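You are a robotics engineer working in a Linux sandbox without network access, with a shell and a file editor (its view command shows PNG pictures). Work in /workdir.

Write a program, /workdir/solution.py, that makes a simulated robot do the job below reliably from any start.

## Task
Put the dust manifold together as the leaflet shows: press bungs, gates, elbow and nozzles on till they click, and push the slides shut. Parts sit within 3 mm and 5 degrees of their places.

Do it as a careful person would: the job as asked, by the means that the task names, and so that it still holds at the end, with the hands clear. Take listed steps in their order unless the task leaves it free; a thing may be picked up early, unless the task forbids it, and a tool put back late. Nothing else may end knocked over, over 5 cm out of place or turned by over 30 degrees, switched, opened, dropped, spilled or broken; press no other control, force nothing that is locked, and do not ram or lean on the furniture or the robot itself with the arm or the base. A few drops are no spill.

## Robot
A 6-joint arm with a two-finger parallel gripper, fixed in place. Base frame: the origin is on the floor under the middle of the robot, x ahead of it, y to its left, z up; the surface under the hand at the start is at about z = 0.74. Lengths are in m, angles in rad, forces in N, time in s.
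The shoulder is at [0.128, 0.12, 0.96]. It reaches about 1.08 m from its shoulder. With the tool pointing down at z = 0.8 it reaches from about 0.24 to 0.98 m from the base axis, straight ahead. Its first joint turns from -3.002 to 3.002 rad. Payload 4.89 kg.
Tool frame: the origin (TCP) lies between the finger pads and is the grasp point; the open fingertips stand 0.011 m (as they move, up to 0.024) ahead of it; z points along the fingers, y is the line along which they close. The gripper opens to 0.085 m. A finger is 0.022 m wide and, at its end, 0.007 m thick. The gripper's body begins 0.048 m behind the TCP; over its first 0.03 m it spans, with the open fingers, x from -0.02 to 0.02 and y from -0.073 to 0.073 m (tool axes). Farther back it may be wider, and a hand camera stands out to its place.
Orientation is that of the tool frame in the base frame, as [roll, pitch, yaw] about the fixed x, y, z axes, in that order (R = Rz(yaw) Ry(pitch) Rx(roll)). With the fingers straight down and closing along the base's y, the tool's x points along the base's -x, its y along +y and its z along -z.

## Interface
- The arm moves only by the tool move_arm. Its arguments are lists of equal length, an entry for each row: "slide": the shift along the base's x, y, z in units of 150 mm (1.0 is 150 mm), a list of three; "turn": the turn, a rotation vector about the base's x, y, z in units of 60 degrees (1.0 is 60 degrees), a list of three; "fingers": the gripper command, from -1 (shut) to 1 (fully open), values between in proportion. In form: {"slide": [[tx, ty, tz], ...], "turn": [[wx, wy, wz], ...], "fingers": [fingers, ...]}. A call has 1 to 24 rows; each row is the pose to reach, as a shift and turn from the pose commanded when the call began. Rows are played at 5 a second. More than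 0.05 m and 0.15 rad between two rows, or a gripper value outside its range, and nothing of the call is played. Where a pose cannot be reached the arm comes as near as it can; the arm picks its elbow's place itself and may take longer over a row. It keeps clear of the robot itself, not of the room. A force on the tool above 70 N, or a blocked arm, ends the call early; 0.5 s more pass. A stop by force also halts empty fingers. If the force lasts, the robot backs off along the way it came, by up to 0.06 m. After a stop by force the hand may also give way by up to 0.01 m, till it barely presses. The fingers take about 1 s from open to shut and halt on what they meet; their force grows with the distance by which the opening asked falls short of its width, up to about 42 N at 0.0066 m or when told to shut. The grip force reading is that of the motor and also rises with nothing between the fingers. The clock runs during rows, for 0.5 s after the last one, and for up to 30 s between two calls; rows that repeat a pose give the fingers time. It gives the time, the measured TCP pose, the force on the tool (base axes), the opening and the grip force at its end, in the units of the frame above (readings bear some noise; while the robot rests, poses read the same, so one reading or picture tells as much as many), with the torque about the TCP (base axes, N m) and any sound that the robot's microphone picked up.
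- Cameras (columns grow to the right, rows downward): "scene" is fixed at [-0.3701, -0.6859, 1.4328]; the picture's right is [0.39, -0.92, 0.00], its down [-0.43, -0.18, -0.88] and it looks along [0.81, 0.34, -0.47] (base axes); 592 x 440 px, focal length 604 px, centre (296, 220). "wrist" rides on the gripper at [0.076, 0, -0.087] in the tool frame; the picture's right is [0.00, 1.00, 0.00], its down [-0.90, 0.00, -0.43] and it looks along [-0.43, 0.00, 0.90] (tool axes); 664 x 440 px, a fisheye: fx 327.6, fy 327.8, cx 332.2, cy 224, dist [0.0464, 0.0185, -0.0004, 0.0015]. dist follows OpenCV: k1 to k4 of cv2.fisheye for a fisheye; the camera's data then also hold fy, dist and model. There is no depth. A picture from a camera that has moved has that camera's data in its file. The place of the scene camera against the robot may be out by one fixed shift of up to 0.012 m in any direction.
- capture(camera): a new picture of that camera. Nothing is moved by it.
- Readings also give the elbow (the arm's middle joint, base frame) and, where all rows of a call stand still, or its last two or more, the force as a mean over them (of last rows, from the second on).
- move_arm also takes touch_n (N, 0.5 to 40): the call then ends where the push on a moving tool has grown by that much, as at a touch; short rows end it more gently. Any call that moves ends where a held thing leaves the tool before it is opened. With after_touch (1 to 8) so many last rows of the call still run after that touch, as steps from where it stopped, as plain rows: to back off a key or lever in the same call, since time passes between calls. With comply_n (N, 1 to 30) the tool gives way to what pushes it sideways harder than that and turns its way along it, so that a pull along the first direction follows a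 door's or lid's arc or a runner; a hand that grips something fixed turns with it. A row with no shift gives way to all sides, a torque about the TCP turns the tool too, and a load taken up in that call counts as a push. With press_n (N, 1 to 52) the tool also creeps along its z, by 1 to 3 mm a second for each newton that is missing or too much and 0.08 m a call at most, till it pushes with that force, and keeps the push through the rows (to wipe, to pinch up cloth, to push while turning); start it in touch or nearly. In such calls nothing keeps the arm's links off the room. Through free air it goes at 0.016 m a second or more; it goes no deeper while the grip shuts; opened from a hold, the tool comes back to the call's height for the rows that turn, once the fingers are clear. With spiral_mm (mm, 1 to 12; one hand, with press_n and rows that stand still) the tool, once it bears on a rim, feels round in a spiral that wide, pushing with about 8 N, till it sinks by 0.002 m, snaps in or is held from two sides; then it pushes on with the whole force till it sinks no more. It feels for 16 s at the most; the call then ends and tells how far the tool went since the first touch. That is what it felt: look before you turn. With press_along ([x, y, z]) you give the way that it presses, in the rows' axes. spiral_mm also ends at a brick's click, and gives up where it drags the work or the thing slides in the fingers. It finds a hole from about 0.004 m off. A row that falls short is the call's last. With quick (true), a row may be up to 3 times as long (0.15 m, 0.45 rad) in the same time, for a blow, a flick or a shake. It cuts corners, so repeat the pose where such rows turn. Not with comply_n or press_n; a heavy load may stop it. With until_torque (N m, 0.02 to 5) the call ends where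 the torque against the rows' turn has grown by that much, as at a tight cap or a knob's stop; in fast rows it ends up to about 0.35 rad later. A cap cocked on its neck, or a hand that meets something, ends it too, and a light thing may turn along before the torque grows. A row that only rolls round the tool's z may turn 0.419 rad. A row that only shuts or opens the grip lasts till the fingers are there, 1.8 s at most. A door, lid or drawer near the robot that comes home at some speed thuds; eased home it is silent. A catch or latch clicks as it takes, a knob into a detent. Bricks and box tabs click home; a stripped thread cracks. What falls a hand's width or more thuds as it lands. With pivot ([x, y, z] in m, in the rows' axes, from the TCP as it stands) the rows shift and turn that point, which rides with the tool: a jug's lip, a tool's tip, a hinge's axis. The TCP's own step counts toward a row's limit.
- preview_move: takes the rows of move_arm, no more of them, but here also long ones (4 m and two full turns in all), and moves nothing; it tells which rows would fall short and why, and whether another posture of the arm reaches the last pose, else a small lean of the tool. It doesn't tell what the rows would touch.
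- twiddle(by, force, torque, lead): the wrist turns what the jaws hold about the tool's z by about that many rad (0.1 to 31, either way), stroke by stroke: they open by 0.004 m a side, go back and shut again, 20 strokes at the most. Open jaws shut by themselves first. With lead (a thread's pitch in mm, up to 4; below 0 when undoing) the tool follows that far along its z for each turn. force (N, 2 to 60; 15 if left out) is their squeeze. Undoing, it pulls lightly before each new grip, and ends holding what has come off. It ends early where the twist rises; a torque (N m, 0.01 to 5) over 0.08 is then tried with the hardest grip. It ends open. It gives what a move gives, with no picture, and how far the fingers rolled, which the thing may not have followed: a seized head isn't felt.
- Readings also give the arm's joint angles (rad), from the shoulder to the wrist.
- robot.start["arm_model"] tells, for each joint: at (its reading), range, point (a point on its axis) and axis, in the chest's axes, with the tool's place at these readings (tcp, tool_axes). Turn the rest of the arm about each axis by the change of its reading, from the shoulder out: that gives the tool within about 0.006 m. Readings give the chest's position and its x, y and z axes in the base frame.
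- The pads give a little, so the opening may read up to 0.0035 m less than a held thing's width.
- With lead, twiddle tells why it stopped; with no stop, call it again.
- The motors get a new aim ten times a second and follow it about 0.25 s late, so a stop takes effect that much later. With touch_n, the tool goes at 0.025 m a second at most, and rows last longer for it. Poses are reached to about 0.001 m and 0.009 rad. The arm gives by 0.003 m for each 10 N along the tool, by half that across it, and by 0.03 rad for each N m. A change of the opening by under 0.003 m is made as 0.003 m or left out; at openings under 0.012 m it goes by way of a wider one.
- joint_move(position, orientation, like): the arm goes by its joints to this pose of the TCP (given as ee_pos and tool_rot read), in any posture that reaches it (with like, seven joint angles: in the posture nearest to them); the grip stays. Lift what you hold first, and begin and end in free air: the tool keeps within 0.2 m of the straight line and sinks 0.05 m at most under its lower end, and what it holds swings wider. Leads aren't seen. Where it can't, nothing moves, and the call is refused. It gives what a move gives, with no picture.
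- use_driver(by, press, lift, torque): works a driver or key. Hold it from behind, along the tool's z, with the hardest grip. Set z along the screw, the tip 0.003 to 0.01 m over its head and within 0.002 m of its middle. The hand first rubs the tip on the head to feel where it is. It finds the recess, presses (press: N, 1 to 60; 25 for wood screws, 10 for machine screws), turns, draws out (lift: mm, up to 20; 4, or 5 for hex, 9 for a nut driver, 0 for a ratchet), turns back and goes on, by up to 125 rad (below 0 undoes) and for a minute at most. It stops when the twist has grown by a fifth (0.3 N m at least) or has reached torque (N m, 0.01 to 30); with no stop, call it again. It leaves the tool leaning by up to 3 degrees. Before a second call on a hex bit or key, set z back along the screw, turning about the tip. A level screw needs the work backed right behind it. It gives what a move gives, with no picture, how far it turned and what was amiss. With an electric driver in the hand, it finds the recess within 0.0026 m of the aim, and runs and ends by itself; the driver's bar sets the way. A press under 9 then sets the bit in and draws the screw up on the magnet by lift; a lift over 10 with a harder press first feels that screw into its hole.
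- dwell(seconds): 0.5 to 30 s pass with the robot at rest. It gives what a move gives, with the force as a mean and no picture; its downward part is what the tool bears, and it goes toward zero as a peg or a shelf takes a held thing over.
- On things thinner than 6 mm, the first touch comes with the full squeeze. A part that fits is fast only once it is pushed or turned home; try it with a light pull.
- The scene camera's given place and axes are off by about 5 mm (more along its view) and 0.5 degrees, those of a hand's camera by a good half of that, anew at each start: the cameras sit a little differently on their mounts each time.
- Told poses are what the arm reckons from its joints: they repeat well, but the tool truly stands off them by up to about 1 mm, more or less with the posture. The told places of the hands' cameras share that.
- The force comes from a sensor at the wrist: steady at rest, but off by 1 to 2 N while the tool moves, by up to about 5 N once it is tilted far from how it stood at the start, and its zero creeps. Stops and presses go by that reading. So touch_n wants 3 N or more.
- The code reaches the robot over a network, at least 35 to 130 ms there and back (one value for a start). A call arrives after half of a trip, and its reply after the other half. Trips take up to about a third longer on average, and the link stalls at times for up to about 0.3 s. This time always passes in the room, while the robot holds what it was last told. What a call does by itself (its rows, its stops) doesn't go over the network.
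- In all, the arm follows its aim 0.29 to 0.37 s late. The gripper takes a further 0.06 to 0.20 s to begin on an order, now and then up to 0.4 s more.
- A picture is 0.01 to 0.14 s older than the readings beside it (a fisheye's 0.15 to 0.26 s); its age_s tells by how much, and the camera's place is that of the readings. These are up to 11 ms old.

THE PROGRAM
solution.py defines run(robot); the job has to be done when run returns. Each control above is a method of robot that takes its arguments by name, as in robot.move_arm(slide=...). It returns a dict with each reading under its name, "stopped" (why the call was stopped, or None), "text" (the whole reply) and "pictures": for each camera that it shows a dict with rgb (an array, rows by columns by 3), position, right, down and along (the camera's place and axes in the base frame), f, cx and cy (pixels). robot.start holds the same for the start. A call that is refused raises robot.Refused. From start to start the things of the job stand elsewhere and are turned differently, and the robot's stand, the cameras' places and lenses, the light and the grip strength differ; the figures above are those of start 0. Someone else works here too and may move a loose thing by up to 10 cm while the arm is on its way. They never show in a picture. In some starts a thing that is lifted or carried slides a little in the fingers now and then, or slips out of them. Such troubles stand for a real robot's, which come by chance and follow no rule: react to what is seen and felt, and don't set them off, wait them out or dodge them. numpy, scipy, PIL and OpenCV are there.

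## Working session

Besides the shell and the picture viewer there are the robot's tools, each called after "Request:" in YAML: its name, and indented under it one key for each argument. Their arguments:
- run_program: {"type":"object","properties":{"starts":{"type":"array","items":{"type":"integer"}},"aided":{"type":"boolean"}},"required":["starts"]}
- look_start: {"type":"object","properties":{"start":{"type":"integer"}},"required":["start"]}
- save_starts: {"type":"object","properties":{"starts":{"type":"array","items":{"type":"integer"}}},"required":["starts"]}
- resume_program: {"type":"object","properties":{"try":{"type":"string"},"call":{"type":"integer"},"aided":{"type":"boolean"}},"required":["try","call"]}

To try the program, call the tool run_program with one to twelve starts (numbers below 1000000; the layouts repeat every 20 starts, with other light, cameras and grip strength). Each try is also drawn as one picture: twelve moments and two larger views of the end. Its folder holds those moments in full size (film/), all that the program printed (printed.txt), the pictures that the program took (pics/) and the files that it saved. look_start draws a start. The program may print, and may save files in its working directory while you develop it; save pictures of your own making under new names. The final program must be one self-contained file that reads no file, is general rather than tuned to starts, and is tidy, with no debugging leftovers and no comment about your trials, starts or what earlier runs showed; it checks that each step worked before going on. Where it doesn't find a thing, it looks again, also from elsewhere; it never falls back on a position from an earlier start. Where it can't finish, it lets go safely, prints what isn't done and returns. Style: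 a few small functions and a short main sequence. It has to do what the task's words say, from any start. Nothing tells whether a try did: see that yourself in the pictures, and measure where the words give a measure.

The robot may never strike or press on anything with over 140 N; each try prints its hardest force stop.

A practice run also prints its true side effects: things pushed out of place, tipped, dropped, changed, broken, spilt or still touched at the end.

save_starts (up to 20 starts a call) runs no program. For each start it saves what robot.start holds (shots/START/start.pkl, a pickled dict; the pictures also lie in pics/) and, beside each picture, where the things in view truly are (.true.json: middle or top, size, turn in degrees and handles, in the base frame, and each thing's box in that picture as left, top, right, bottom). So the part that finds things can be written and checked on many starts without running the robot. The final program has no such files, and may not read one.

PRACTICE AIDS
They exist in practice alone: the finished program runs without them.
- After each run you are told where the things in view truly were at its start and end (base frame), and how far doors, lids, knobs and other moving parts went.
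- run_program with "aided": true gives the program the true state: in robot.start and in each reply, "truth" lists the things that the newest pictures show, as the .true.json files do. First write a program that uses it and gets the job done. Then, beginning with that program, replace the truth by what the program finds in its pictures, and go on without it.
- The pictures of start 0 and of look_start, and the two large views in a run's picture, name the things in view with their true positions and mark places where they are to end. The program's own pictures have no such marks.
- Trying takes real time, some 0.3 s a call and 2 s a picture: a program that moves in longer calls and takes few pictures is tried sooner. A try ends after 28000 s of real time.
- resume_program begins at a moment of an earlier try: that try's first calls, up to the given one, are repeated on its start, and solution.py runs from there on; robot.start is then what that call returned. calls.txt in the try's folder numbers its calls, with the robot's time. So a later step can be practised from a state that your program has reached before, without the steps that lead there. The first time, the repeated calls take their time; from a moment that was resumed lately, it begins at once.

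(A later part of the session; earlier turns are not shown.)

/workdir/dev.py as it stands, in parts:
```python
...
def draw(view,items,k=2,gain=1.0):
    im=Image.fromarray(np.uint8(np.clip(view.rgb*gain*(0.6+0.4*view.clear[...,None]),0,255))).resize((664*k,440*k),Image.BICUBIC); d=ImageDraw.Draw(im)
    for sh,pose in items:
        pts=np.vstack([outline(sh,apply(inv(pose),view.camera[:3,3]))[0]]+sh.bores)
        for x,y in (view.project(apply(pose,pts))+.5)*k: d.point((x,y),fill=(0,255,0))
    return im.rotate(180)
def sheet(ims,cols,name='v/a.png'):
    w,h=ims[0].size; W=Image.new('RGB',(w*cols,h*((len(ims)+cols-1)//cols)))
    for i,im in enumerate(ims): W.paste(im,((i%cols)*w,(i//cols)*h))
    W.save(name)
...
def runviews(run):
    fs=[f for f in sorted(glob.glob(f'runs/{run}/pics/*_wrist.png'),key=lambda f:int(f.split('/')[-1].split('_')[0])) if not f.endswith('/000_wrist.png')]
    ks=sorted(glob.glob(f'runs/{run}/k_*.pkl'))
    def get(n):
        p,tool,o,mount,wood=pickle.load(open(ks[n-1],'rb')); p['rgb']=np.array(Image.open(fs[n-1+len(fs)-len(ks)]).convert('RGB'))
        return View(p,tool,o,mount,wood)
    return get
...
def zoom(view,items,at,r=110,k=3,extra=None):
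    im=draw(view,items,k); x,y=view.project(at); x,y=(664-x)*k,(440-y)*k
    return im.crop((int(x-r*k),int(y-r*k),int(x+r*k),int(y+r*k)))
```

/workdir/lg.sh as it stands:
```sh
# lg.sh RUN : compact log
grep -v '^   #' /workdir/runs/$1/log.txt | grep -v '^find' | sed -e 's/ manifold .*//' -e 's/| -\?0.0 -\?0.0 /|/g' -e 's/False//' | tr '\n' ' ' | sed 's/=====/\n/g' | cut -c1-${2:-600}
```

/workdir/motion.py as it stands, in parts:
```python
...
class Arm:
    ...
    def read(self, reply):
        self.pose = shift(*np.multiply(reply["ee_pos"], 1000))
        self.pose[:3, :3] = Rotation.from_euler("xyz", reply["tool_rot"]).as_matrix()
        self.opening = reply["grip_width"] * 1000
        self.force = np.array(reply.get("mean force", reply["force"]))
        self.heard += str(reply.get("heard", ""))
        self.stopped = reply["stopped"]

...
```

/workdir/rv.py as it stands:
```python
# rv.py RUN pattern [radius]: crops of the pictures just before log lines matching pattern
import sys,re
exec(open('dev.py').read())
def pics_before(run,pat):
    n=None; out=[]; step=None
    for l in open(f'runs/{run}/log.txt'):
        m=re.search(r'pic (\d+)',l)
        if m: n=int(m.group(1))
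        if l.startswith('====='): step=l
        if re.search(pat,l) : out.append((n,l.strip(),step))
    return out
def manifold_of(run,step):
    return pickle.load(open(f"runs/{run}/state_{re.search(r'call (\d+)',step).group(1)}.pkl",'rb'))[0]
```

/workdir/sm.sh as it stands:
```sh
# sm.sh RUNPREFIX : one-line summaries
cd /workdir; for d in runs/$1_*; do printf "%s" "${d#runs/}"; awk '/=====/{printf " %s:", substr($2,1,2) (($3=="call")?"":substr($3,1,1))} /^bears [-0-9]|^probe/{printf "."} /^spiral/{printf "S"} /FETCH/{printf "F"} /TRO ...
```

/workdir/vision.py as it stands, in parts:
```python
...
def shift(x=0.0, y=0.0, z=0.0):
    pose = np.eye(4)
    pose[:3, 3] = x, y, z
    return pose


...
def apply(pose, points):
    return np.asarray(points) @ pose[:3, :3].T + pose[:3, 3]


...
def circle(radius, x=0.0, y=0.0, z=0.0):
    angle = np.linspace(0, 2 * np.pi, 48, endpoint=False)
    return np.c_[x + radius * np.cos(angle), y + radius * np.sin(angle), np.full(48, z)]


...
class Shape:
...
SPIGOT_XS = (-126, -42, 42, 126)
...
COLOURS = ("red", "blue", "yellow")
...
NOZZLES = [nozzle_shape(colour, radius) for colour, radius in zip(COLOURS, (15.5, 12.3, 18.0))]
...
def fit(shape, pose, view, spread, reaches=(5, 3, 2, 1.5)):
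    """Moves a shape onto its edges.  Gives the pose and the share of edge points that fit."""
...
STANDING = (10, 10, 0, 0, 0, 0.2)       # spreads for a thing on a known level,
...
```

Request:
run_program:
  starts: [32,33,34,35,36,37,38,39,40,41,43,44]

```text
start 32: the program ran to its end; ended at 674 s after 418 calls; force stops 0; side effects: none; picture: runs/025_start32/film.png
truly, at the start (base frame, m): sealing ring middle [0.718, -0.088, 0.763], turned -135.0 degrees; sealing ring middle [0.659, -0.147, 0.763], turned -135.0 degrees; sealing ring middle [0.6, -0.207, 0.763], turned -135.0 degrees; sealing ring middle [0.54, -0.266, 0.763], turned -135.0 degrees; gate slide middle [0.975, -0.049, 0.768], turned -135.0 degrees; gate slide middle [0.901, 0.026, 0.768], turned -135.0 degrees; gate slide middle [0.826, 0.1, 0.768], turned -135.0 degrees; red gate middle [0.852, -0.053, 0.779], turned -135.0 degrees; red hose nozzle middle [0.569, -0.463, 0.789], turned -135.0 degrees; blue gate middle [0.788, 0.01, 0.779], turned -135.0 degrees; blue hose nozzle middle [0.513, -0.407, 0.789], turned -135.0 degrees; yellow gate middle [0.916, -0.117, 0.779], turned -135.0 degrees; yellow hose nozzle middle [0.456, -0.35, 0.789], turned -135.0 degrees; pipe elbow middle [0.493, -0.514, 0.797], turned 135.0 degrees; bung middle [0.424, -0.446, 0.772], turned -135.0 degrees; bung middle [0.371, -0.393, 0.772], turned -135.0 degrees
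truly, at the end (base frame, m): sealing ring middle [0.609, -0.334, 0.813], turned -146.0 degrees; sealing ring middle [0.668, -0.275, 0.813], turned -131.0 degrees; sealing ring middle [0.787, -0.156, 0.813], turned -133.0 degrees; gate slide middle [0.664, -0.27, 0.844], turned -135.0 degrees; gate slide middle [0.723, -0.211, 0.844], turned -135.0 degrees; gate slide middle [0.783, -0.151, 0.844], turned -135.0 degrees; red gate middle [0.787, -0.156, 0.838], turned -135.0 degrees; red hose nozzle middle [0.787, -0.156, 0.874], turned -135.0 degrees; blue gate middle [0.728, -0.215, 0.838], turned -135.0 degrees; blue hose nozzle middle [0.728, -0.215, 0.874], turned -135.0 degrees; yellow gate middle [0.669, -0.275, 0.838], turned -135.0 degrees; yellow hose nozzle middle [0.669, -0.275, 0.874], turned -135.0 degrees; pipe elbow middle [0.604, -0.34, 0.855], turned -135.0 degrees; bung middle [0.739, -0.285, 0.811], turned -146.0 degrees; bung middle [0.798, -0.226, 0.811], turned -135.0 degrees; manifold box middle [0.715, -0.262, 0.795], turned -135.0 degrees
slide: the arm stopped in row 5: the held thing left the tool; the commanded pose is now the measured one
slide: it has moved
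The manifold is put together.

start 33: the program ran to its end; ended at 619 s after 384 calls; force stops 0; side effects: none; picture: runs/025_start33/film.png
truly, at the start (base frame, m): sealing ring middle [0.648, -0.088, 0.763], turned -135.0 degrees; sealing ring middle [0.588, -0.147, 0.763], turned -135.0 degrees; sealing ring middle [0.529, -0.206, 0.763], turned -135.0 degrees; sealing ring middle [0.47, -0.266, 0.763], turned -135.0 degrees; gate slide middle [0.904, -0.048, 0.768], turned -135.0 degrees; gate slide middle [0.83, 0.026, 0.768], turned -135.0 degrees; gate slide middle [0.756, 0.1, 0.768], turned -135.0 degrees; red gate middle [0.781, -0.053, 0.779], turned -135.0 degrees; red hose nozzle middle [0.499, -0.463, 0.789], turned -135.0 degrees; blue gate middle [0.718, 0.011, 0.779], turned -135.0 degrees; blue hose nozzle middle [0.442, -0.407, 0.789], turned -135.0 degrees; yellow gate middle [0.845, -0.117, 0.779], turned -135.0 degrees; yellow hose nozzle middle [0.385, -0.35, 0.789], turned -135.0 degrees; pipe elbow middle [0.422, -0.514, 0.797], turned 135.0 degrees; bung middle [0.354, -0.445, 0.772], turned -135.0 degrees; bung middle [0.301, -0.392, 0.772], turned -135.0 degrees
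truly, at the end (base frame, m): sealing ring middle [0.538, -0.333, 0.813], turned -137.0 degrees; sealing ring middle [0.597, -0.275, 0.813], turned -138.0 degrees; sealing ring middle [0.716, -0.156, 0.813], turned -139.0 degrees; gate slide middle [0.593, -0.27, 0.844], turned -135.0 degrees; gate slide middle [0.653, -0.211, 0.844], turned -135.0 degrees; gate slide middle [0.712, -0.152, 0.844], turned -135.0 degrees; red gate middle [0.716, -0.156, 0.838], turned -135.0 degrees; red hose nozzle middle [0.716, -0.156, 0.874], turned -135.0 degrees; blue gate middle [0.657, -0.215, 0.838], turned -135.0 degrees; blue hose nozzle middle [0.657, -0.215, 0.874], turned -136.0 degrees; yellow gate middle [0.597, -0.275, 0.838], turned -135.0 degrees; yellow hose nozzle middle [0.597, -0.275, 0.874], turned -135.0 degrees; pipe elbow middle [0.532, -0.339, 0.855], turned -135.0 degrees; bung middle [0.667, -0.285, 0.811], turned -135.0 degrees; bung middle [0.727, -0.226, 0.811], turned -135.0 degrees; manifold box middle [0.644, -0.262, 0.795], turned -135.0 degrees
The manifold is put together.

start 34: the program ran to its end; ended at 772 s after 456 calls; force stops 0; side effects: none; picture: runs/025_start34/film.png
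truly, at the start (base frame, m): sealing ring middle [0.824, -0.052, 0.763], turned -135.0 degrees; sealing ring middle [0.765, -0.112, 0.763], turned -135.0 degrees; sealing ring middle [0.706, -0.171, 0.763], turned -135.0 degrees; sealing ring middle [0.646, -0.231, 0.763], turned -135.0 degrees; gate slide middle [1.081, -0.013, 0.768], turned -135.0 degrees; gate slide middle [1.007, 0.061, 0.768], turned -135.0 degrees; gate slide middle [0.932, 0.135, 0.768], turned -135.0 degrees; red gate middle [0.958, -0.018, 0.779], turned -135.0 degrees; red hose nozzle middle [0.675, -0.428, 0.789], turned -135.0 degrees; blue gate middle [0.894, 0.046, 0.779], turned -135.0 degrees; blue hose nozzle middle [0.619, -0.371, 0.789], turned -135.0 degrees; yellow gate middle [1.022, -0.081, 0.779], turned -135.0 degrees; yellow hose nozzle middle [0.562, -0.315, 0.789], turned -135.0 degrees; pipe elbow middle [0.599, -0.479, 0.797], turned 135.0 degrees; bung middle [0.53, -0.41, 0.772], turned -135.0 degrees; bung middle [0.477, -0.357, 0.772], turned -135.0 degrees
truly, at the end (base frame, m): sealing ring middle [0.714, -0.298, 0.813], turned -132.0 degrees; sealing ring middle [0.774, -0.238, 0.813], turned -130.0 degrees; sealing ring middle [0.833, -0.179, 0.813], turned -135.0 degrees; sealing ring middle [0.892, -0.119, 0.813], turned -145.0 degrees; gate slide middle [0.769, -0.233, 0.844], turned -136.0 degrees; gate slide middle [0.829, -0.174, 0.844], turned -135.0 degrees; gate slide middle [0.888, -0.115, 0.844], turned -135.0 degrees; red gate middle [0.892, -0.119, 0.838], turned -135.0 degrees; red hose nozzle middle [0.892, -0.119, 0.874], turned -135.0 degrees; blue gate middle [0.833, -0.179, 0.838], turned -135.0 degrees; blue hose nozzle middle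 [0.833, -0.179, 0.874], turned -135.0 degrees; yellow gate middle [0.774, -0.238, 0.838], turned -136.0 degrees; yellow hose nozzle middle [0.774, -0.238, 0.874], turned -134.0 degrees; pipe elbow middle [0.709, -0.303, 0.855], turned -135.0 degrees; bung middle [0.844, -0.249, 0.811], turned -135.0 degrees; bung middle [0.903, -0.189, 0.811], turned -135.0 degrees
The manifold is put together.

start 35: the program ran to its end; ended at 737 s after 459 calls; force stops 0; side effects: none; picture: runs/025_start35/film.png
truly, at the start (base frame, m): sealing ring middle [0.86, -0.088, 0.763], turned -135.0 degrees; sealing ring middle [0.8, -0.147, 0.763], turned -135.0 degrees; sealing ring middle [0.741, -0.207, 0.763], turned -135.0 degrees; sealing ring middle [0.682, -0.266, 0.763], turned -135.0 degrees; gate slide middle [1.116, -0.049, 0.768], turned -135.0 degrees; gate slide middle [1.042, 0.026, 0.768], turned -135.0 degrees; gate slide middle [0.968, 0.1, 0.768], turned -135.0 degrees; red gate middle [0.993, -0.053, 0.779], turned -135.0 degrees; red hose nozzle middle [0.711, -0.463, 0.789], turned -135.0 degrees; blue gate middle [0.93, 0.01, 0.779], turned -135.0 degrees; blue hose nozzle middle [0.654, -0.407, 0.789], turned -135.0 degrees; yellow gate middle [1.057, -0.117, 0.779], turned -135.0 degrees; yellow hose nozzle middle [0.597, -0.35, 0.789], turned -135.0 degrees; pipe elbow middle [0.634, -0.514, 0.797], turned 135.0 degrees; bung middle [0.566, -0.446, 0.772], turned -135.0 degrees; bung middle [0.513, -0.393, 0.772], turned -135.0 degrees
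truly, at the end (base frame, m): sealing ring middle [0.75, -0.334, 0.813], turned -137.0 degrees; sealing ring middle [0.81, -0.274, 0.813], turned -138.0 degrees; sealing ring middle [0.869, -0.216, 0.813], turned -135.0 degrees; sealing ring middle [0.928, -0.156, 0.813], turned -139.0 degrees; gate slide middle [0.805, -0.27, 0.844], turned -135.0 degrees; gate slide middle [0.865, -0.21, 0.844], turned -135.0 degrees; gate slide middle [0.924, -0.151, 0.844], turned -135.0 degrees; red gate middle [0.928, -0.156, 0.838], turned -135.0 degrees; red hose nozzle middle [0.928, -0.156, 0.874], turned -135.0 degrees; blue gate middle [0.869, -0.215, 0.838], turned -135.0 degrees; blue hose nozzle middle [0.869, -0.215, 0.874], turned -135.0 degrees; yellow gate middle [0.81, -0.275, 0.838], turned -135.0 degrees; yellow hose nozzle middle [0.81, -0.275, 0.874], turned -135.0 degrees; pipe elbow middle [0.745, -0.34, 0.855], turned -135.0 degrees; bung middle [0.88, -0.285, 0.811], turned -162.0 degrees; bung middle [0.939, -0.226, 0.811], turned -135.0 degrees
bung: the arm stopped in row 5: the held thing left the tool; the commanded pose is now the measured one
The manifold is put together.

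start 36: the program ran to its end; ended at 754 s after 472 calls; force stops 0; side effects: none; picture: runs/025_start36/film.png
truly, at the start (base frame, m): sealing ring middle [0.648, -0.088, 0.763], turned -135.0 degrees; sealing ring middle [0.588, -0.147, 0.763], turned -135.0 degrees; sealing ring middle [0.529, -0.206, 0.763], turned -135.0 degrees; sealing ring middle [0.47, -0.266, 0.763], turned -135.0 degrees; gate slide middle [0.904, -0.048, 0.768], turned -135.0 degrees; gate slide middle [0.83, 0.026, 0.768], turned -135.0 degrees; gate slide middle [0.756, 0.1, 0.768], turned -135.0 degrees; red gate middle [0.781, -0.053, 0.779], turned -135.0 degrees; red hose nozzle middle [0.499, -0.463, 0.789], turned -135.0 degrees; blue gate middle [0.718, 0.011, 0.779], turned -135.0 degrees; blue hose nozzle middle [0.442, -0.407, 0.789], turned -135.0 degrees; yellow gate middle [0.845, -0.117, 0.779], turned -135.0 degrees; yellow hose nozzle middle [0.385, -0.35, 0.789], turned -135.0 degrees; pipe elbow middle [0.422, -0.514, 0.797], turned 135.0 degrees; bung middle [0.354, -0.445, 0.772], turned -135.0 degrees; bung middle [0.301, -0.392, 0.772], turned -135.0 degrees
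truly, at the end (base frame, m): sealing ring middle [0.596, -0.273, 0.813], turned -137.0 degrees; sealing ring middle [0.538, -0.333, 0.813], turned -147.0 degrees; sealing ring middle [0.716, -0.154, 0.813], turned -137.0 degrees; gate slide middle [0.593, -0.268, 0.844], turned -135.0 degrees; gate slide middle [0.652, -0.209, 0.844], turned -135.0 degrees; gate slide middle [0.711, -0.15, 0.844], turned -135.0 degrees; red gate middle [0.716, -0.154, 0.838], turned -135.0 degrees; red hose nozzle middle [0.716, -0.154, 0.874], turned -127.0 degrees; blue gate middle [0.656, -0.214, 0.838], turned -135.0 degrees; blue hose nozzle middle [0.656, -0.214, 0.874], turned -135.0 degrees; yellow gate middle [0.597, -0.273, 0.838], turned -135.0 degrees; yellow hose nozzle middle [0.597, -0.273, 0.874], turned -135.0 degrees; pipe elbow middle [0.532, -0.338, 0.855], turned -135.0 degrees; bung middle [0.667, -0.284, 0.811], turned -135.0 degrees; bung middle [0.726, -0.224, 0.811], turned -135.0 degrees; manifold box middle [0.644, -0.261, 0.795], turned -135.0 degrees
ring: the arm stopped in row 5: the held thing left the tool; the commanded pose is now the measured one
The manifold is put together.

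start 37: the program ran to its end; ended at 660 s after 391 calls; force stops 0; side effects: none; picture: runs/025_start37/film.png
truly, at the start (base frame, m): sealing ring middle [0.648, -0.088, 0.763], turned -135.0 degrees; sealing ring middle [0.588, -0.147, 0.763], turned -135.0 degrees; sealing ring middle [0.529, -0.206, 0.763], turned -135.0 degrees; sealing ring middle [0.47, -0.266, 0.763], turned -135.0 degrees; gate slide middle [0.904, -0.048, 0.768], turned -135.0 degrees; gate slide middle [0.83, 0.026, 0.768], turned -135.0 degrees; gate slide middle [0.756, 0.1, 0.768], turned -135.0 degrees; red gate middle [0.781, -0.053, 0.779], turned -135.0 degrees; red hose nozzle middle [0.499, -0.463, 0.789], turned -135.0 degrees; blue gate middle [0.718, 0.011, 0.779], turned -135.0 degrees; blue hose nozzle middle [0.442, -0.407, 0.789], turned -135.0 degrees; yellow gate middle [0.845, -0.117, 0.779], turned -135.0 degrees; yellow hose nozzle middle [0.385, -0.35, 0.789], turned -135.0 degrees; pipe elbow middle [0.422, -0.514, 0.797], turned 135.0 degrees; bung middle [0.354, -0.445, 0.772], turned -135.0 degrees; bung middle [0.301, -0.392, 0.772], turned -135.0 degrees
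truly, at the end (base frame, m): sealing ring middle [0.537, -0.333, 0.813], turned -133.0 degrees; sealing ring middle [0.597, -0.273, 0.813], turned -131.0 degrees; sealing ring middle [0.716, -0.154, 0.813], turned -132.0 degrees; gate slide middle [0.592, -0.268, 0.844], turned -135.0 degrees; gate slide middle [0.652, -0.209, 0.844], turned -136.0 degrees; gate slide middle [0.711, -0.15, 0.844], turned -135.0 degrees; red gate middle [0.716, -0.154, 0.838], turned -135.0 degrees; red hose nozzle middle [0.716, -0.154, 0.874], turned -135.0 degrees; blue gate middle [0.656, -0.214, 0.838], turned -136.0 degrees; blue hose nozzle middle [0.656, -0.214, 0.874], turned -136.0 degrees; yellow gate middle [0.597, -0.273, 0.838], turned -135.0 degrees; yellow hose nozzle middle [0.597, -0.273, 0.874], turned -134.0 degrees; pipe elbow middle [0.532, -0.338, 0.855], turned -135.0 degrees; bung middle [0.667, -0.284, 0.811], turned -135.0 degrees; bung middle [0.726, -0.224, 0.811], turned -135.0 degrees; manifold box middle [0.643, -0.26, 0.795], turned -135.0 degrees
The manifold is put together.

start 38: the program ran to its end; ended at 740 s after 453 calls; force stops 0; side effects: none; picture: runs/025_start38/film.png
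truly, at the start (base frame, m): sealing ring middle [0.789, -0.229, 0.763], turned -135.0 degrees; sealing ring middle [0.73, -0.288, 0.763], turned -135.0 degrees; sealing ring middle [0.67, -0.348, 0.763], turned -135.0 degrees; sealing ring middle [0.611, -0.407, 0.763], turned -135.0 degrees; gate slide middle [1.045, -0.19, 0.768], turned -135.0 degrees; gate slide middle [0.971, -0.116, 0.768], turned -135.0 degrees; gate slide middle [0.897, -0.041, 0.768], turned -135.0 degrees; red gate middle [0.923, -0.194, 0.779], turned -135.0 degrees; red hose nozzle middle [0.64, -0.605, 0.789], turned -135.0 degrees; blue gate middle [0.859, -0.131, 0.779], turned -135.0 degrees; blue hose nozzle middle [0.583, -0.548, 0.789], turned -135.0 degrees; yellow gate middle [0.986, -0.258, 0.779], turned -135.0 degrees; yellow hose nozzle middle [0.527, -0.491, 0.789], turned -135.0 degrees; pipe elbow middle [0.564, -0.656, 0.797], turned 135.0 degrees; bung middle [0.495, -0.587, 0.772], turned -135.0 degrees; bung middle [0.442, -0.534, 0.772], turned -135.0 degrees
truly, at the end (base frame, m): sealing ring middle [0.678, -0.476, 0.813], turned -136.0 degrees; sealing ring middle [0.738, -0.417, 0.813], turned -135.0 degrees; sealing ring middle [0.857, -0.299, 0.813], turned -132.0 degrees; gate slide middle [0.734, -0.412, 0.844], turned -135.0 degrees; gate slide middle [0.793, -0.353, 0.844], turned -135.0 degrees; gate slide middle [0.852, -0.293, 0.844], turned -135.0 degrees; red gate middle [0.857, -0.298, 0.838], turned -135.0 degrees; red hose nozzle middle [0.857, -0.298, 0.874], turned -135.0 degrees; blue gate middle [0.797, -0.357, 0.838], turned -135.0 degrees; blue hose nozzle middle [0.797, -0.357, 0.874], turned -135.0 degrees; yellow gate middle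 [0.738, -0.417, 0.838], turned -135.0 degrees; yellow hose nozzle middle [0.738, -0.417, 0.874], turned -136.0 degrees; pipe elbow middle [0.673, -0.481, 0.855], turned -135.0 degrees; bung middle [0.808, -0.427, 0.811], turned -133.0 degrees; bung middle [0.867, -0.368, 0.811], turned -135.0 degrees; manifold box middle [0.785, -0.404, 0.795], turned -135.0 degrees
The manifold is put together.

start 39: the program ran to its end; ended at 682 s after 419 calls; force stops 0; side effects: none; picture: runs/025_start39/film.png
truly, at the start (base frame, m): sealing ring middle [0.683, -0.123, 0.763], turned -135.0 degrees; sealing ring middle [0.624, -0.182, 0.763], turned -135.0 degrees; sealing ring middle [0.564, -0.242, 0.763], turned -135.0 degrees; sealing ring middle [0.505, -0.301, 0.763], turned -135.0 degrees; gate slide middle [0.939, -0.084, 0.768], turned -135.0 degrees; gate slide middle [0.865, -0.01, 0.768], turned -135.0 degrees; gate slide middle [0.791, 0.065, 0.768], turned -135.0 degrees; red gate middle [0.817, -0.088, 0.779], turned -135.0 degrees; red hose nozzle middle [0.534, -0.499, 0.789], turned -135.0 degrees; blue gate middle [0.753, -0.025, 0.779], turned -135.0 degrees; blue hose nozzle middle [0.477, -0.442, 0.789], turned -135.0 degrees; yellow gate middle [0.88, -0.152, 0.779], turned -135.0 degrees; yellow hose nozzle middle [0.421, -0.385, 0.789], turned -135.0 degrees; pipe elbow middle [0.458, -0.55, 0.797], turned 135.0 degrees; bung middle [0.389, -0.481, 0.772], turned -135.0 degrees; bung middle [0.336, -0.428, 0.772], turned -135.0 degrees
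truly, at the end (base frame, m): sealing ring middle [0.573, -0.369, 0.813], turned -134.0 degrees; sealing ring middle [0.633, -0.31, 0.813], turned -135.0 degrees; sealing ring middle [0.753, -0.191, 0.813], turned -130.0 degrees; gate slide middle [0.629, -0.305, 0.844], turned -135.0 degrees; gate slide middle [0.688, -0.246, 0.844], turned -135.0 degrees; gate slide middle [0.748, -0.187, 0.844], turned -135.0 degrees; red gate middle [0.752, -0.191, 0.838], turned -135.0 degrees; red hose nozzle middle [0.752, -0.191, 0.874], turned -135.0 degrees; blue gate middle [0.693, -0.25, 0.838], turned -135.0 degrees; blue hose nozzle middle [0.693, -0.25, 0.874], turned -135.0 degrees; yellow gate middle [0.633, -0.31, 0.838], turned -135.0 degrees; yellow hose nozzle middle [0.633, -0.31, 0.874], turned -134.0 degrees; pipe elbow middle [0.568, -0.375, 0.855], turned -135.0 degrees; bung middle [0.703, -0.32, 0.811], turned -135.0 degrees; bung middle [0.763, -0.261, 0.811], turned -135.0 degrees; manifold box middle [0.68, -0.297, 0.795], turned -135.0 degrees
slide: it has moved
The manifold is put together.

start 40: the program ran to its end; ended at 659 s after 414 calls; force stops 0; side effects: none; picture: runs/025_start40/film.png
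truly, at the start (base frame, m): sealing ring middle [0.718, -0.158, 0.763], turned -135.0 degrees; sealing ring middle [0.659, -0.218, 0.763], turned -135.0 degrees; sealing ring middle [0.6, -0.277, 0.763], turned -135.0 degrees; sealing ring middle [0.54, -0.337, 0.763], turned -135.0 degrees; gate slide middle [0.975, -0.119, 0.768], turned -135.0 degrees; gate slide middle [0.901, -0.045, 0.768], turned -135.0 degrees; gate slide middle [0.826, 0.029, 0.768], turned -135.0 degrees; red gate middle [0.852, -0.124, 0.779], turned -135.0 degrees; red hose nozzle middle [0.569, -0.534, 0.789], turned -135.0 degrees; blue gate middle [0.788, -0.06, 0.779], turned -135.0 degrees; blue hose nozzle middle [0.513, -0.477, 0.789], turned -135.0 degrees; yellow gate middle [0.916, -0.187, 0.779], turned -135.0 degrees; yellow hose nozzle middle [0.456, -0.421, 0.789], turned -135.0 degrees; pipe elbow middle [0.493, -0.585, 0.797], turned 135.0 degrees; bung middle [0.424, -0.516, 0.772], turned -135.0 degrees; bung middle [0.371, -0.463, 0.772], turned -135.0 degrees
truly, at the end (base frame, m): sealing ring middle [0.609, -0.405, 0.813], turned -139.0 degrees; sealing ring middle [0.669, -0.345, 0.813], turned -140.0 degrees; sealing ring middle [0.727, -0.287, 0.813], turned -136.0 degrees; sealing ring middle [0.787, -0.227, 0.813], turned -135.0 degrees; gate slide middle [0.664, -0.341, 0.844], turned -135.0 degrees; gate slide middle [0.723, -0.282, 0.844], turned -135.0 degrees; gate slide middle [0.783, -0.222, 0.844], turned -135.0 degrees; red gate middle [0.787, -0.227, 0.838], turned -135.0 degrees; red hose nozzle middle [0.787, -0.227, 0.874], turned -135.0 degrees; blue gate middle [0.728, -0.286, 0.838], turned -135.0 degrees; blue hose nozzle middle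 [0.728, -0.286, 0.874], turned -138.0 degrees; yellow gate middle [0.668, -0.345, 0.838], turned -135.0 degrees; yellow hose nozzle middle [0.668, -0.345, 0.874], turned -135.0 degrees; pipe elbow middle [0.603, -0.41, 0.855], turned -135.0 degrees; bung middle [0.738, -0.356, 0.811], turned -135.0 degrees; bung middle [0.798, -0.297, 0.811], turned -135.0 degrees
bung: the fingers met something on the way down
The manifold is put together.

start 41: the program ran to its end; ended at 839 s after 509 calls; force stops 0; side effects: none; picture: runs/025_start41/film.png
truly, at the start (base frame, m): sealing ring middle [0.683, -0.123, 0.763], turned -135.0 degrees; sealing ring middle [0.624, -0.182, 0.763], turned -135.0 degrees; sealing ring middle [0.564, -0.242, 0.763], turned -135.0 degrees; sealing ring middle [0.505, -0.301, 0.763], turned -135.0 degrees; gate slide middle [0.939, -0.084, 0.768], turned -135.0 degrees; gate slide middle [0.865, -0.01, 0.768], turned -135.0 degrees; gate slide middle [0.791, 0.065, 0.768], turned -135.0 degrees; red gate middle [0.817, -0.088, 0.779], turned -135.0 degrees; red hose nozzle middle [0.534, -0.499, 0.789], turned -135.0 degrees; blue gate middle [0.753, -0.025, 0.779], turned -135.0 degrees; blue hose nozzle middle [0.477, -0.442, 0.789], turned -135.0 degrees; yellow gate middle [0.88, -0.152, 0.779], turned -135.0 degrees; yellow hose nozzle middle [0.421, -0.385, 0.789], turned -135.0 degrees; pipe elbow middle [0.458, -0.55, 0.797], turned 135.0 degrees; bung middle [0.389, -0.481, 0.772], turned -135.0 degrees; bung middle [0.336, -0.428, 0.772], turned -135.0 degrees
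truly, at the end (base frame, m): sealing ring middle [0.574, -0.369, 0.813], turned -131.0 degrees; sealing ring middle [0.633, -0.31, 0.813], turned -134.0 degrees; sealing ring middle [0.752, -0.191, 0.813], turned -129.0 degrees; gate slide middle [0.629, -0.305, 0.844], turned -135.0 degrees; gate slide middle [0.689, -0.246, 0.844], turned -135.0 degrees; gate slide middle [0.748, -0.186, 0.844], turned -135.0 degrees; red gate middle [0.752, -0.191, 0.838], turned -135.0 degrees; red hose nozzle middle [0.752, -0.191, 0.874], turned -135.0 degrees; blue gate middle [0.693, -0.25, 0.838], turned -135.0 degrees; blue hose nozzle middle [0.693, -0.25, 0.874], turned -135.0 degrees; yellow gate middle [0.634, -0.31, 0.838], turned -135.0 degrees; yellow hose nozzle middle [0.634, -0.31, 0.874], turned -135.0 degrees; pipe elbow middle [0.569, -0.375, 0.855], turned -135.0 degrees; bung middle [0.704, -0.32, 0.811], turned -146.0 degrees; bung middle [0.763, -0.261, 0.811], turned -135.0 degrees; manifold box middle [0.68, -0.297, 0.795], turned -135.0 degrees
ring: the arm stopped in row 5: the held thing left the tool; the commanded pose is now the measured one
yellow gate: the arm stopped in row 6: the held thing left the tool; the commanded pose is now the measured one
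The manifold is put together.

start 43: the program ran to its end; ended at 722 s after 436 calls; force stops 0; side effects: none; picture: runs/025_start43/film.png
truly, at the start (base frame, m): sealing ring middle [0.683, -0.194, 0.763], turned -135.0 degrees; sealing ring middle [0.624, -0.253, 0.763], turned -135.0 degrees; sealing ring middle [0.564, -0.313, 0.763], turned -135.0 degrees; sealing ring middle [0.505, -0.372, 0.763], turned -135.0 degrees; gate slide middle [0.939, -0.155, 0.768], turned -135.0 degrees; gate slide middle [0.865, -0.08, 0.768], turned -135.0 degrees; gate slide middle [0.791, -0.006, 0.768], turned -135.0 degrees; red gate middle [0.817, -0.159, 0.779], turned -135.0 degrees; red hose nozzle middle [0.534, -0.569, 0.789], turned -135.0 degrees; blue gate middle [0.753, -0.095, 0.779], turned -135.0 degrees; blue hose nozzle middle [0.477, -0.513, 0.789], turned -135.0 degrees; yellow gate middle [0.88, -0.223, 0.779], turned -135.0 degrees; yellow hose nozzle middle [0.421, -0.456, 0.789], turned -135.0 degrees; pipe elbow middle [0.458, -0.62, 0.797], turned 135.0 degrees; bung middle [0.389, -0.552, 0.772], turned -135.0 degrees; bung middle [0.336, -0.499, 0.772], turned -135.0 degrees
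truly, at the end (base frame, m): sealing ring middle [0.572, -0.441, 0.813], turned -132.0 degrees; sealing ring middle [0.631, -0.381, 0.813], turned -133.0 degrees; sealing ring middle [0.75, -0.261, 0.813], turned -131.0 degrees; gate slide middle [0.626, -0.376, 0.844], turned -135.0 degrees; gate slide middle [0.686, -0.316, 0.844], turned -135.0 degrees; gate slide middle [0.745, -0.257, 0.844], turned -135.0 degrees; red gate middle [0.75, -0.262, 0.838], turned -135.0 degrees; red hose nozzle middle [0.75, -0.262, 0.874], turned -134.0 degrees; blue gate middle [0.69, -0.321, 0.838], turned -135.0 degrees; blue hose nozzle middle [0.69, -0.321, 0.874], turned -134.0 degrees; yellow gate middle [0.631, -0.381, 0.838], turned -135.0 degrees; yellow hose nozzle middle [0.631, -0.381, 0.874], turned -135.0 degrees; pipe elbow middle [0.566, -0.446, 0.855], turned -135.0 degrees; bung middle [0.701, -0.391, 0.811], turned -135.0 degrees; bung middle [0.76, -0.332, 0.811], turned -135.0 degrees; manifold box middle [0.678, -0.368, 0.795], turned -135.0 degrees
blue gate: it has moved
slide: the arm stopped in row 7: the held thing left the tool; the commanded pose is now the measured one
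slide: the arm stopped in row 6: the held thing left the tool; the commanded pose is now the measured one
The manifold is put together.

start 44: the program ran to its end; ended at 764 s after 456 calls; force stops 0; side effects: none; picture: runs/025_start44/film.png
truly, at the start (base frame, m): sealing ring middle [0.86, -0.159, 0.763], turned -135.0 degrees; sealing ring middle [0.8, -0.218, 0.763], turned -135.0 degrees; sealing ring middle [0.741, -0.277, 0.763], turned -135.0 degrees; sealing ring middle [0.682, -0.337, 0.763], turned -135.0 degrees; gate slide middle [1.116, -0.119, 0.768], turned -135.0 degrees; gate slide middle [1.042, -0.045, 0.768], turned -135.0 degrees; gate slide middle [0.968, 0.029, 0.768], turned -135.0 degrees; red gate middle [0.993, -0.124, 0.779], turned -135.0 degrees; red hose nozzle middle [0.711, -0.534, 0.789], turned -135.0 degrees; blue gate middle [0.93, -0.06, 0.779], turned -135.0 degrees; blue hose nozzle middle [0.654, -0.477, 0.789], turned -135.0 degrees; yellow gate middle [1.057, -0.188, 0.779], turned -135.0 degrees; yellow hose nozzle middle [0.597, -0.421, 0.789], turned -135.0 degrees; pipe elbow middle [0.634, -0.585, 0.797], turned 135.0 degrees; bung middle [0.566, -0.516, 0.772], turned -135.0 degrees; bung middle [0.513, -0.463, 0.772], turned -135.0 degrees
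truly, at the end (base frame, m): sealing ring middle [0.749, -0.405, 0.813], turned -136.0 degrees; sealing ring middle [0.81, -0.346, 0.813], turned -135.0 degrees; sealing ring middle [0.868, -0.287, 0.813], turned -134.0 degrees; sealing ring middle [0.929, -0.227, 0.813], turned -144.0 degrees; gate slide middle [0.805, -0.341, 0.844], turned -135.0 degrees; gate slide middle [0.864, -0.282, 0.844], turned -135.0 degrees; gate slide middle [0.924, -0.223, 0.844], turned -135.0 degrees; red gate middle [0.928, -0.227, 0.838], turned -135.0 degrees; red hose nozzle middle [0.928, -0.227, 0.874], turned -135.0 degrees; blue gate middle [0.869, -0.286, 0.838], turned -135.0 degrees; blue hose nozzle middle [0.869, -0.286, 0.874], turned -135.0 degrees; yellow gate middle [0.809, -0.346, 0.838], turned -135.0 degrees; yellow hose nozzle middle [0.809, -0.346, 0.874], turned -135.0 degrees; pipe elbow middle [0.744, -0.41, 0.855], turned -135.0 degrees; bung middle [0.879, -0.356, 0.811], turned -135.0 degrees; bung middle [0.939, -0.297, 0.811], turned -135.0 degrees
slide: it has moved
The manifold is put together.
```

```bash
cd /workdir; sh sm.sh 025
```

```text
025_start32 bu:.S bu:. ri:. ri:. ri:. ri:. reg:. blg:. yeg:. el:.(0.77) sl:TT.p-1.4(0.6) sl:.p-0.9(0.6) sl:.p-1.0 ren:.(0.66) bln:.(0.7) yen:.(0.66)
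025_start33 bu:. bu:. ri:. ri:. ri:. ri:. reg:. blg:. yeg:. el:. sl:.p-0.0(0.67) sl:.p0.0(0.62) sl:.p0.0(0.53) ren:.(0.62) bln:.(0.77) yen:.(0.66)
025_start34 bu:. bu:. ri:... ri:... ri:... ri:. reg:. blg:. yeg:F. el:.(0.79) sl:.p-0.6(0.62) sl:F.p-0.4(0.73) sl:F.p-0.6(0.76) ren:. bln:.(0.75) yen:.S!!!!
025_start35 bu:. bu:T.S ri:. ri:. ri:. ri:. reg:. blg:. yeg:F. el:. sl:.p-1.2(0.53) sl:F..p-1.1(0.6) sl:F...p-0.7(0.62) ren:.(0.66) bln:.(0.78) yen:.(0.79)
025_start36 bu:.S bu:. ri:. ri:. ri:T. ri:. reg:. blg:. yeg:. el:. sl:..p0.5(0.6) sl:.p0.9(0.67) sl:.p0.7(0.58) ren:.S!!!!(0.67) bln:.(0.7) yen:.(0.71)
025_start37 bu:.S bu:. ri:. ri:. ri:. ri:. reg:. blg:.S yeg:. el:. sl:.p-0.9(0.67) sl:.p-0.4(0.56) sl:.p-0.4(0.6) ren:.S(0.75) bln:.S(0.65) yen:.S!!!!(0.35)(0.36)
025_start38 bu:.S bu:.S ri:... ri:. ri:....(0.59)(0.51)D ri:. reg:. blg:. yeg:F.S el:.(0.75) sl:.p-0.7(0.69) sl:...p-0.9(0.62) sl:F....p-0.8(0.58) ren:.(0.58) bln:.(0.62) yen:.(0.55)
025_start39 bu:. bu:. ri:. ri:.(0.38)(0.37)D(0.54)(0.47)D ri:. ri:. reg:. blg:. yeg:. el:. sl:.p-1.0(0.6) sl:T.p-0.9(0.64) sl:..p-1.0(0.58) ren:.(0.75) bln:.(0.77) yen:.(0.77)
025_start40 bu:. bu:T. ri:. ri:. ri:. ri:... reg:. blg:. yeg:. el:. sl:.p-0.7(0.73) sl:.p0.0 sl:.p0.1 ren:.(0.78) bln:.(0.7) yen:.
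025_start41 bu:.S bu:. ri:T......(0.57)(0.49)D(0.38)(0.38)D(0.49)(0.53)D ri:. ri:. ri:.(0.43)(0.4)D reg:. blg:. yeg:T. el:. sl:.p-0.2(0.56) sl:.p-0.3(0.76) sl:..p0.0(0.53) ren:.(0.7) bln:.S yen:.(0.7)
025_start43 bu:. bu:. ri:. ri:. ri:. ri:. reg:. blg:T. yeg:. el:. sl:.p-0.7(0.62) sl:T.p-0.3(0.62) sl:T.p-0.5(0.64) ren:.S(0.72) bln:.S(0.75) yen:.(0.69)
025_start44 bu:.S bu:. ri:.(0.59)(0.57)D ri:. ri:. ri:. reg:. blg:. yeg:F. el:. sl:T.p-0.3(0.64) sl:F.p-0.3(0.67) sl:F.p-0.3(0.71) ren:.(0.66) bln:.(0.78) yen:.(0.73)
```

```bash
cd /workdir; sh lg.sh 025_start34 900 | tail -1 | cut -c200-; echo;  sh lg.sh 025_start37 900 | tail -1 | cut -c200-; echo; sh lg.sh 025_start41 1500 | sed -n 4p | cut -c200-; echo; sh lg.sh 025_start39 900 | sed -n '5p' | cut -c100-; for s in 32 39 44 40 43; do grep -E '^(hover|near|TROUBLE it has|TROUBLE the fingers)' runs/025_start$s/log.txt | grep -B2 -A2 TROUBLE | sed 's/| -\?0.0 -\?0.0 /|/' | tr '\n' ' '; echo; done
```

```text
0 | -0.3 -0.2 -0.0] 0.91 bears 0 0 [-0.1 0.5 9.0 | 0.1 0.2 0.3] spiral [0.4 -1.4 -0.1 | -0.1 -1.8 1.3] pop pressed 16 [0.4 -1.6 -0.8 | -0.1 -1.7 1.3] popsnap, snap pressed 22 [0.3 -1.5 -0.9 | -0.0 -1.6 1.2] popsnap, snap pressed 30 [0.5 -1.3 -1.1 | 0.2 -1.9 1.2] popsnap, snap check [0.0 -1.6 0.0 |0.0] 0.8 

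1 | -0.5 -0.4 -0.0] 0.76 bears 0 0 [0.1 0.4 8.8 | 0.1 -0.1 -0.1] spiral [-0.8 -1.7 1.2 | 1.5 -0.3 1.2] pop pressed 16 [-1.4 -1.5 -0.9 | 1.5 -1.2 1.2] popsnap, snap pressed 22 [-1.5 -1.6 -0.9 | 1.4 -1.1 1.2] popsnap, snap pressed 30 [-1.4 -1.4 -1.0 | 1.5 -1.2 1.2] popsnap, snap check [1.8 -0.0 0.0 |-0.0] 0.35 check [-1.0 -1.6 0.0 |-0.0] 0.36 

commanded pose is now the measured one hover ring ['[142.8 -97.8 -50.0 |0.0]'] near [143.1 -97.2 -50.0 |0.0] 0.76  held [0.1 0.2 2.0 | -0.3 0.9 -0.0] 0.8 seat [1.0 -0.4 0.0 |0.0] 1.0 held [-0.2 -0.6 0.1 | -0.0 0.3 -0.0] 0.8 bears 0 0 [0.1 0.1 20.6 | 0.1 0.1 0.1] bears 0 1 [0.7 0.9 21.0 | 0.1 0.1 0.1] bears 0 -1 [-0.1 -0.9 20.7 | 0.1 0.1 0.1] bears 1 0 [1.0 0.3 20.7 | 0.1 0.1 0.1] bears -1 0 [-0.6 -0.1 20.8 | 0.1 -0.0 0.1] bears 0 0 [0.1 0.3 20.5 | 0.1 0.1 0.1] check [1.7 1.0 0.0 |0.0] 0.57 check [-0.3 0.7 0.0 |0.0] 0.49 pushed down [-0.4 0.7 -16.5 | -0.2 0.1 -0.0]  check [1.0 0.5 0.0 |0.0] 0.38 check [0.9 0.1 0.0 |0.0] 0.38 pushed down [0.6 0.8 -15.6 |-0.1]  check [0.3 0.6 0.0 |0.0] 0.49 check [-0.7 0.5 0.0 |0.0] 0.53 pushed down [0.0 -0.0 -0.3 | -0.1 -0.1 0.1]  check [0.1 -0.5 0.0 |0.0] 1.0 

.1 0.3 |0.0] 0.92 seat [-0.3 -0.3 0.0 |0.0] 0.94 held [-0.1 0.0 0.2 | 0.0 0.2 0.0] 0.92 bears 0 0 [0.3 -0.1 17.2 | 0.0 -0.2 -0.0] check [-1.0 0.4 0.0 |0.0] 0.38 check [-0.5 0.0 0.0 |0.0] 0.37 pushed down [0.1 -0.4 -15.0 | -0.1 -0.2 0.0]  check [-2.1 0.8 0.0 |0.0] 0.54 check [-0.8 0.2 0.0 |0.0] 0.47 pushed down [-0.7 0.1 -0.4 | -0.0 -0.1 -0.1]  check [-0.6 -0.4 0.0 |0.0] 1.0 
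hover slide ['[-332.9 -180.9 -50.0 |1.3]'] near [-331.3 -181.0 -50.0 |-0.7] 0.06  TROUBLE it has moved hover slide ['[-268.2 -187.1 -50.0 |1.6]'] near [-268.3 -186.7 -50.0 |1.3] 0.79  
hover slide ['[-333.8 -71.4 -50.0 |0.2]'] near [-334.7 -70.3 -50.0 |-0.3] 0.25  TROUBLE it has moved hover slide ['[-332.3 -132.1 -50.0 |0.1]'] near [-332.2 -132.7 -50.0 |-0.2] 0.87  
hover slide ['[-336.5 -174.7 -50.0 |0.2]'] near [-335.7 -175.0 -50.0 |-4.1] 0.06  TROUBLE it has moved hover slide ['[-256.8 -154.1 -50.0 |1.4]'] near [-256.5 -155.4 -50.0 |1.2] 0.77  
hover bung ['[335.0 -50.6 -50.0 |-0.0]'] near [334.7 -50.5 -50.0 |-0.0] 0.9  TROUBLE the fingers met something on the way down hover bung ['[335.0 -50.2 -50.0 |-0.0]'] near [335.1 -50.7 -50.0 |-0.0] 0.88  
hover blue gate ['[-244.6 -116.7 -50.0 |0.0]'] near [-244.5 -117.0 -50.0 |0.3] 0.35  TROUBLE it has moved hover blue gate ['[-198.9 -93.2 -50.0 |-0.1]'] near [-199.2 -93.4 -50.0 |-0.3] 0.99  
```

```bash
cd /workdir; grep -B4 -A1 'TROUBLE the fingers' runs/025_start40/log.txt | cut -c1-170; python3 - <<'E'
exec(open('rv.py').read())
ims=[]
for run in ('025_start37','025_start38'):
    g=runviews(run); c=[e for e in pics_before(run,'^check') if 'nozzle' in e[2]]
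    for n,l,st in c:
        i=[k in st for k in COLOURS].index(True); m=manifold_of(run,st); v=g(n); home=m@shift(SPIGOT_XS[i],0,35.3)
        ims.append(zoom(v,[(NOZZLES[i],home)],apply(home,(0,0,30)),r=62,k=3))
sheet(ims,4)
E
```

```text
   #45 pic 14
near [334.7 -50.5 -50.0 | 0.0 0.0 -0.0] 0.9 
   #46 t77 n1 [ 424.2 -516.6  824.3] off [-0.4 -0.7  2. ] F [-0.3 -0.4  4.1] w61.3/58 g0 s529    
   #47 t79 n7 [ 424.8 -517.2  811.2] off [ 0.2 -1.3  0. ] F [-0.7 -0.5  3.8] w63.2/58 g1 s527 {'touch_n': 6}  row 7: the force on the tool changed by 
TROUBLE the fingers met something on the way down
   #48 pic 15
```

View /workdir/v/a.png

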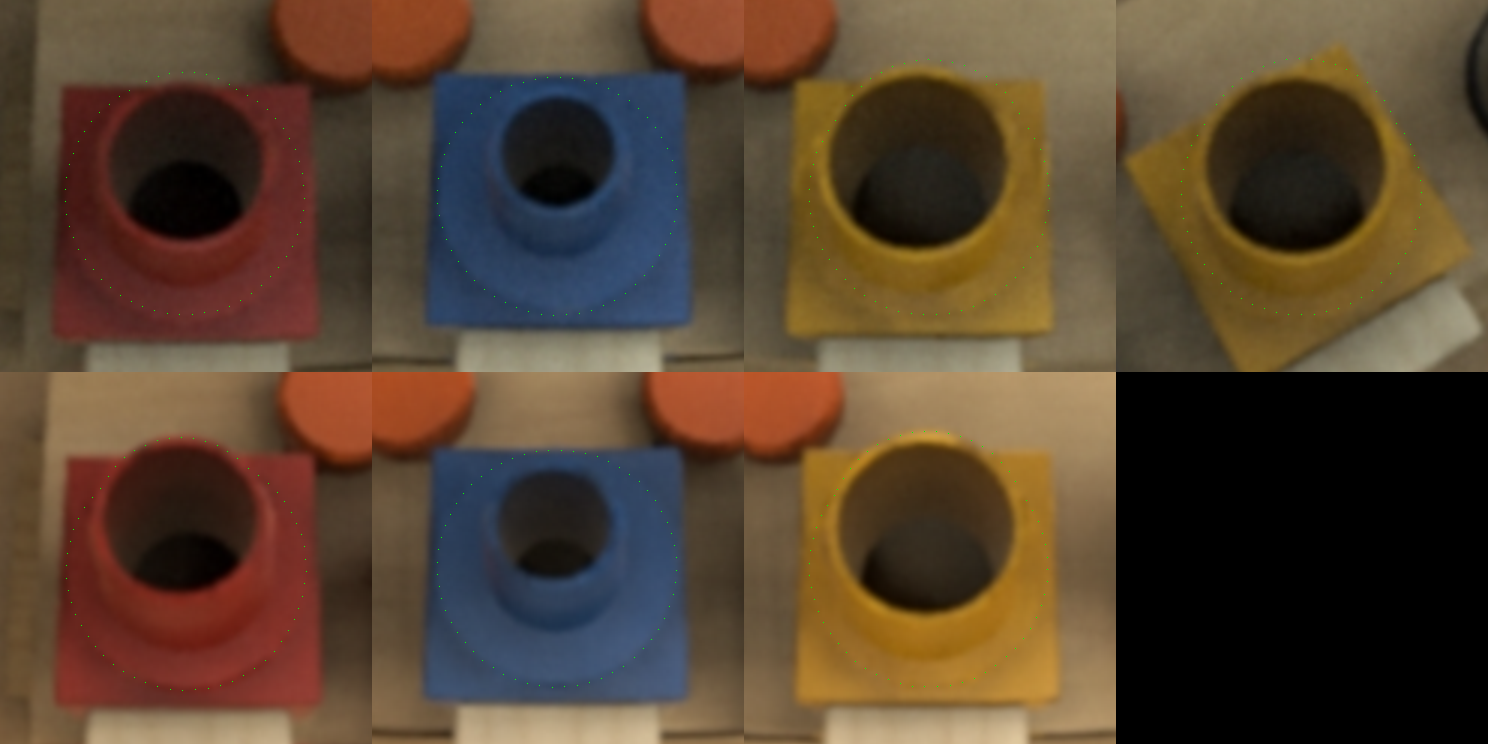

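```bash
cd /workdir; grep -B11 -A4 'TROUBLE the fingers' runs/025_start40/log.txt | cut -c1-120; python3 - <<'E'
exec(open('rv.py').read())
g=runviews('025_start40')
sheet([draw(g(n),[],1,1.3) for n in (13,14,15,16)],2)
res={}
for run in sorted(glob.glob('runs/025_*')):
    run=run[5:]; g=runviews(run); c=[e for e in pics_before(run,'^check') if 'nozzle' in e[2]]
    for n,l,st in c:
        i=[k in st for k in COLOURS].index(True); m=manifold_of(run,st); v=g(n); home=m@shift(SPIGOT_XS[i],0,35.3)
        r0=(15.5,12.3,18.0)[i]
        res.setdefault(i,[]).append([fit(Shape('m','black',[],[circle(r0-d,z=58.7)]),home,v,STANDING,(9,6,4,3,2,1.5))[1] for d in (1.5,2,2.5,3,3.5)])
for i in res: print(i,np.mean(res[i],0).round(2),np.min(res[i],0).round(2))
E
```

```text
check [-0.4 0.2 0.0 | 0.0 0.0 -0.0] 0.98
===== bung call 41 manifold [697.2 -315.3 809.3 | -0.0 -0.0 -135.1]
find bung [('0.98', '[334.8 -50.6 -50.0 | 0.0 0.0 -0.0]')]
   #42 t74 n14 [ 424.7 -516.3  868.7] off [ 0.2 -0.3  0.1] F [0.5 0.1 0.3] w85.3/85 g0 s539    
   #43 pic 13
hover bung ['[335.0 -50.6 -50.0 | 0.0 0.0 -0.0]']
   #44 t75 n4 [ 425.1 -516.6  828.8] off [ 0.7 -0.5  6.5] F [-0.3  1.7 14.7] w66.4/64 g5 s530    
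   #45 pic 14
near [334.7 -50.5 -50.0 | 0.0 0.0 -0.0] 0.9 
   #46 t77 n1 [ 424.2 -516.6  824.3] off [-0.4 -0.7  2. ] F [-0.3 -0.4  4.1] w61.3/58 g0 s529    
   #47 t79 n7 [ 424.8 -517.2  811.2] off [ 0.2 -1.3  0. ] F [-0.7 -0.5  3.8] w63.2/58 g1 s527 {'touch_n': 6}  row 7: the
TROUBLE the fingers met something on the way down
   #48 pic 15
   #49 t82 n3 [ 424.7 -517.5  812.2] off [ 0.1 -1.6  1. ] F [-0.9 -0.4  4.1] w68.3/63 g1 s527    
   #50 t83 n3 [ 424.7 -516.5  866.6] off [ 0.1 -0.5 -1.6] F [ 0.5 -0.3 -0.1] w63.7/63 g0 s540    
find bung []
0 [0.66 0.97 0.84 0.45 0.41] [0.54 0.85 0.67 0.4  0.33]
1 [0.5  0.57 1.   0.52 0.43] [0.31 0.52 1.   0.44 0.4 ]
2 [0.53 0.64 1.   0.83 0.42] [0.4  0.42 0.98 0.58 0.38]
```

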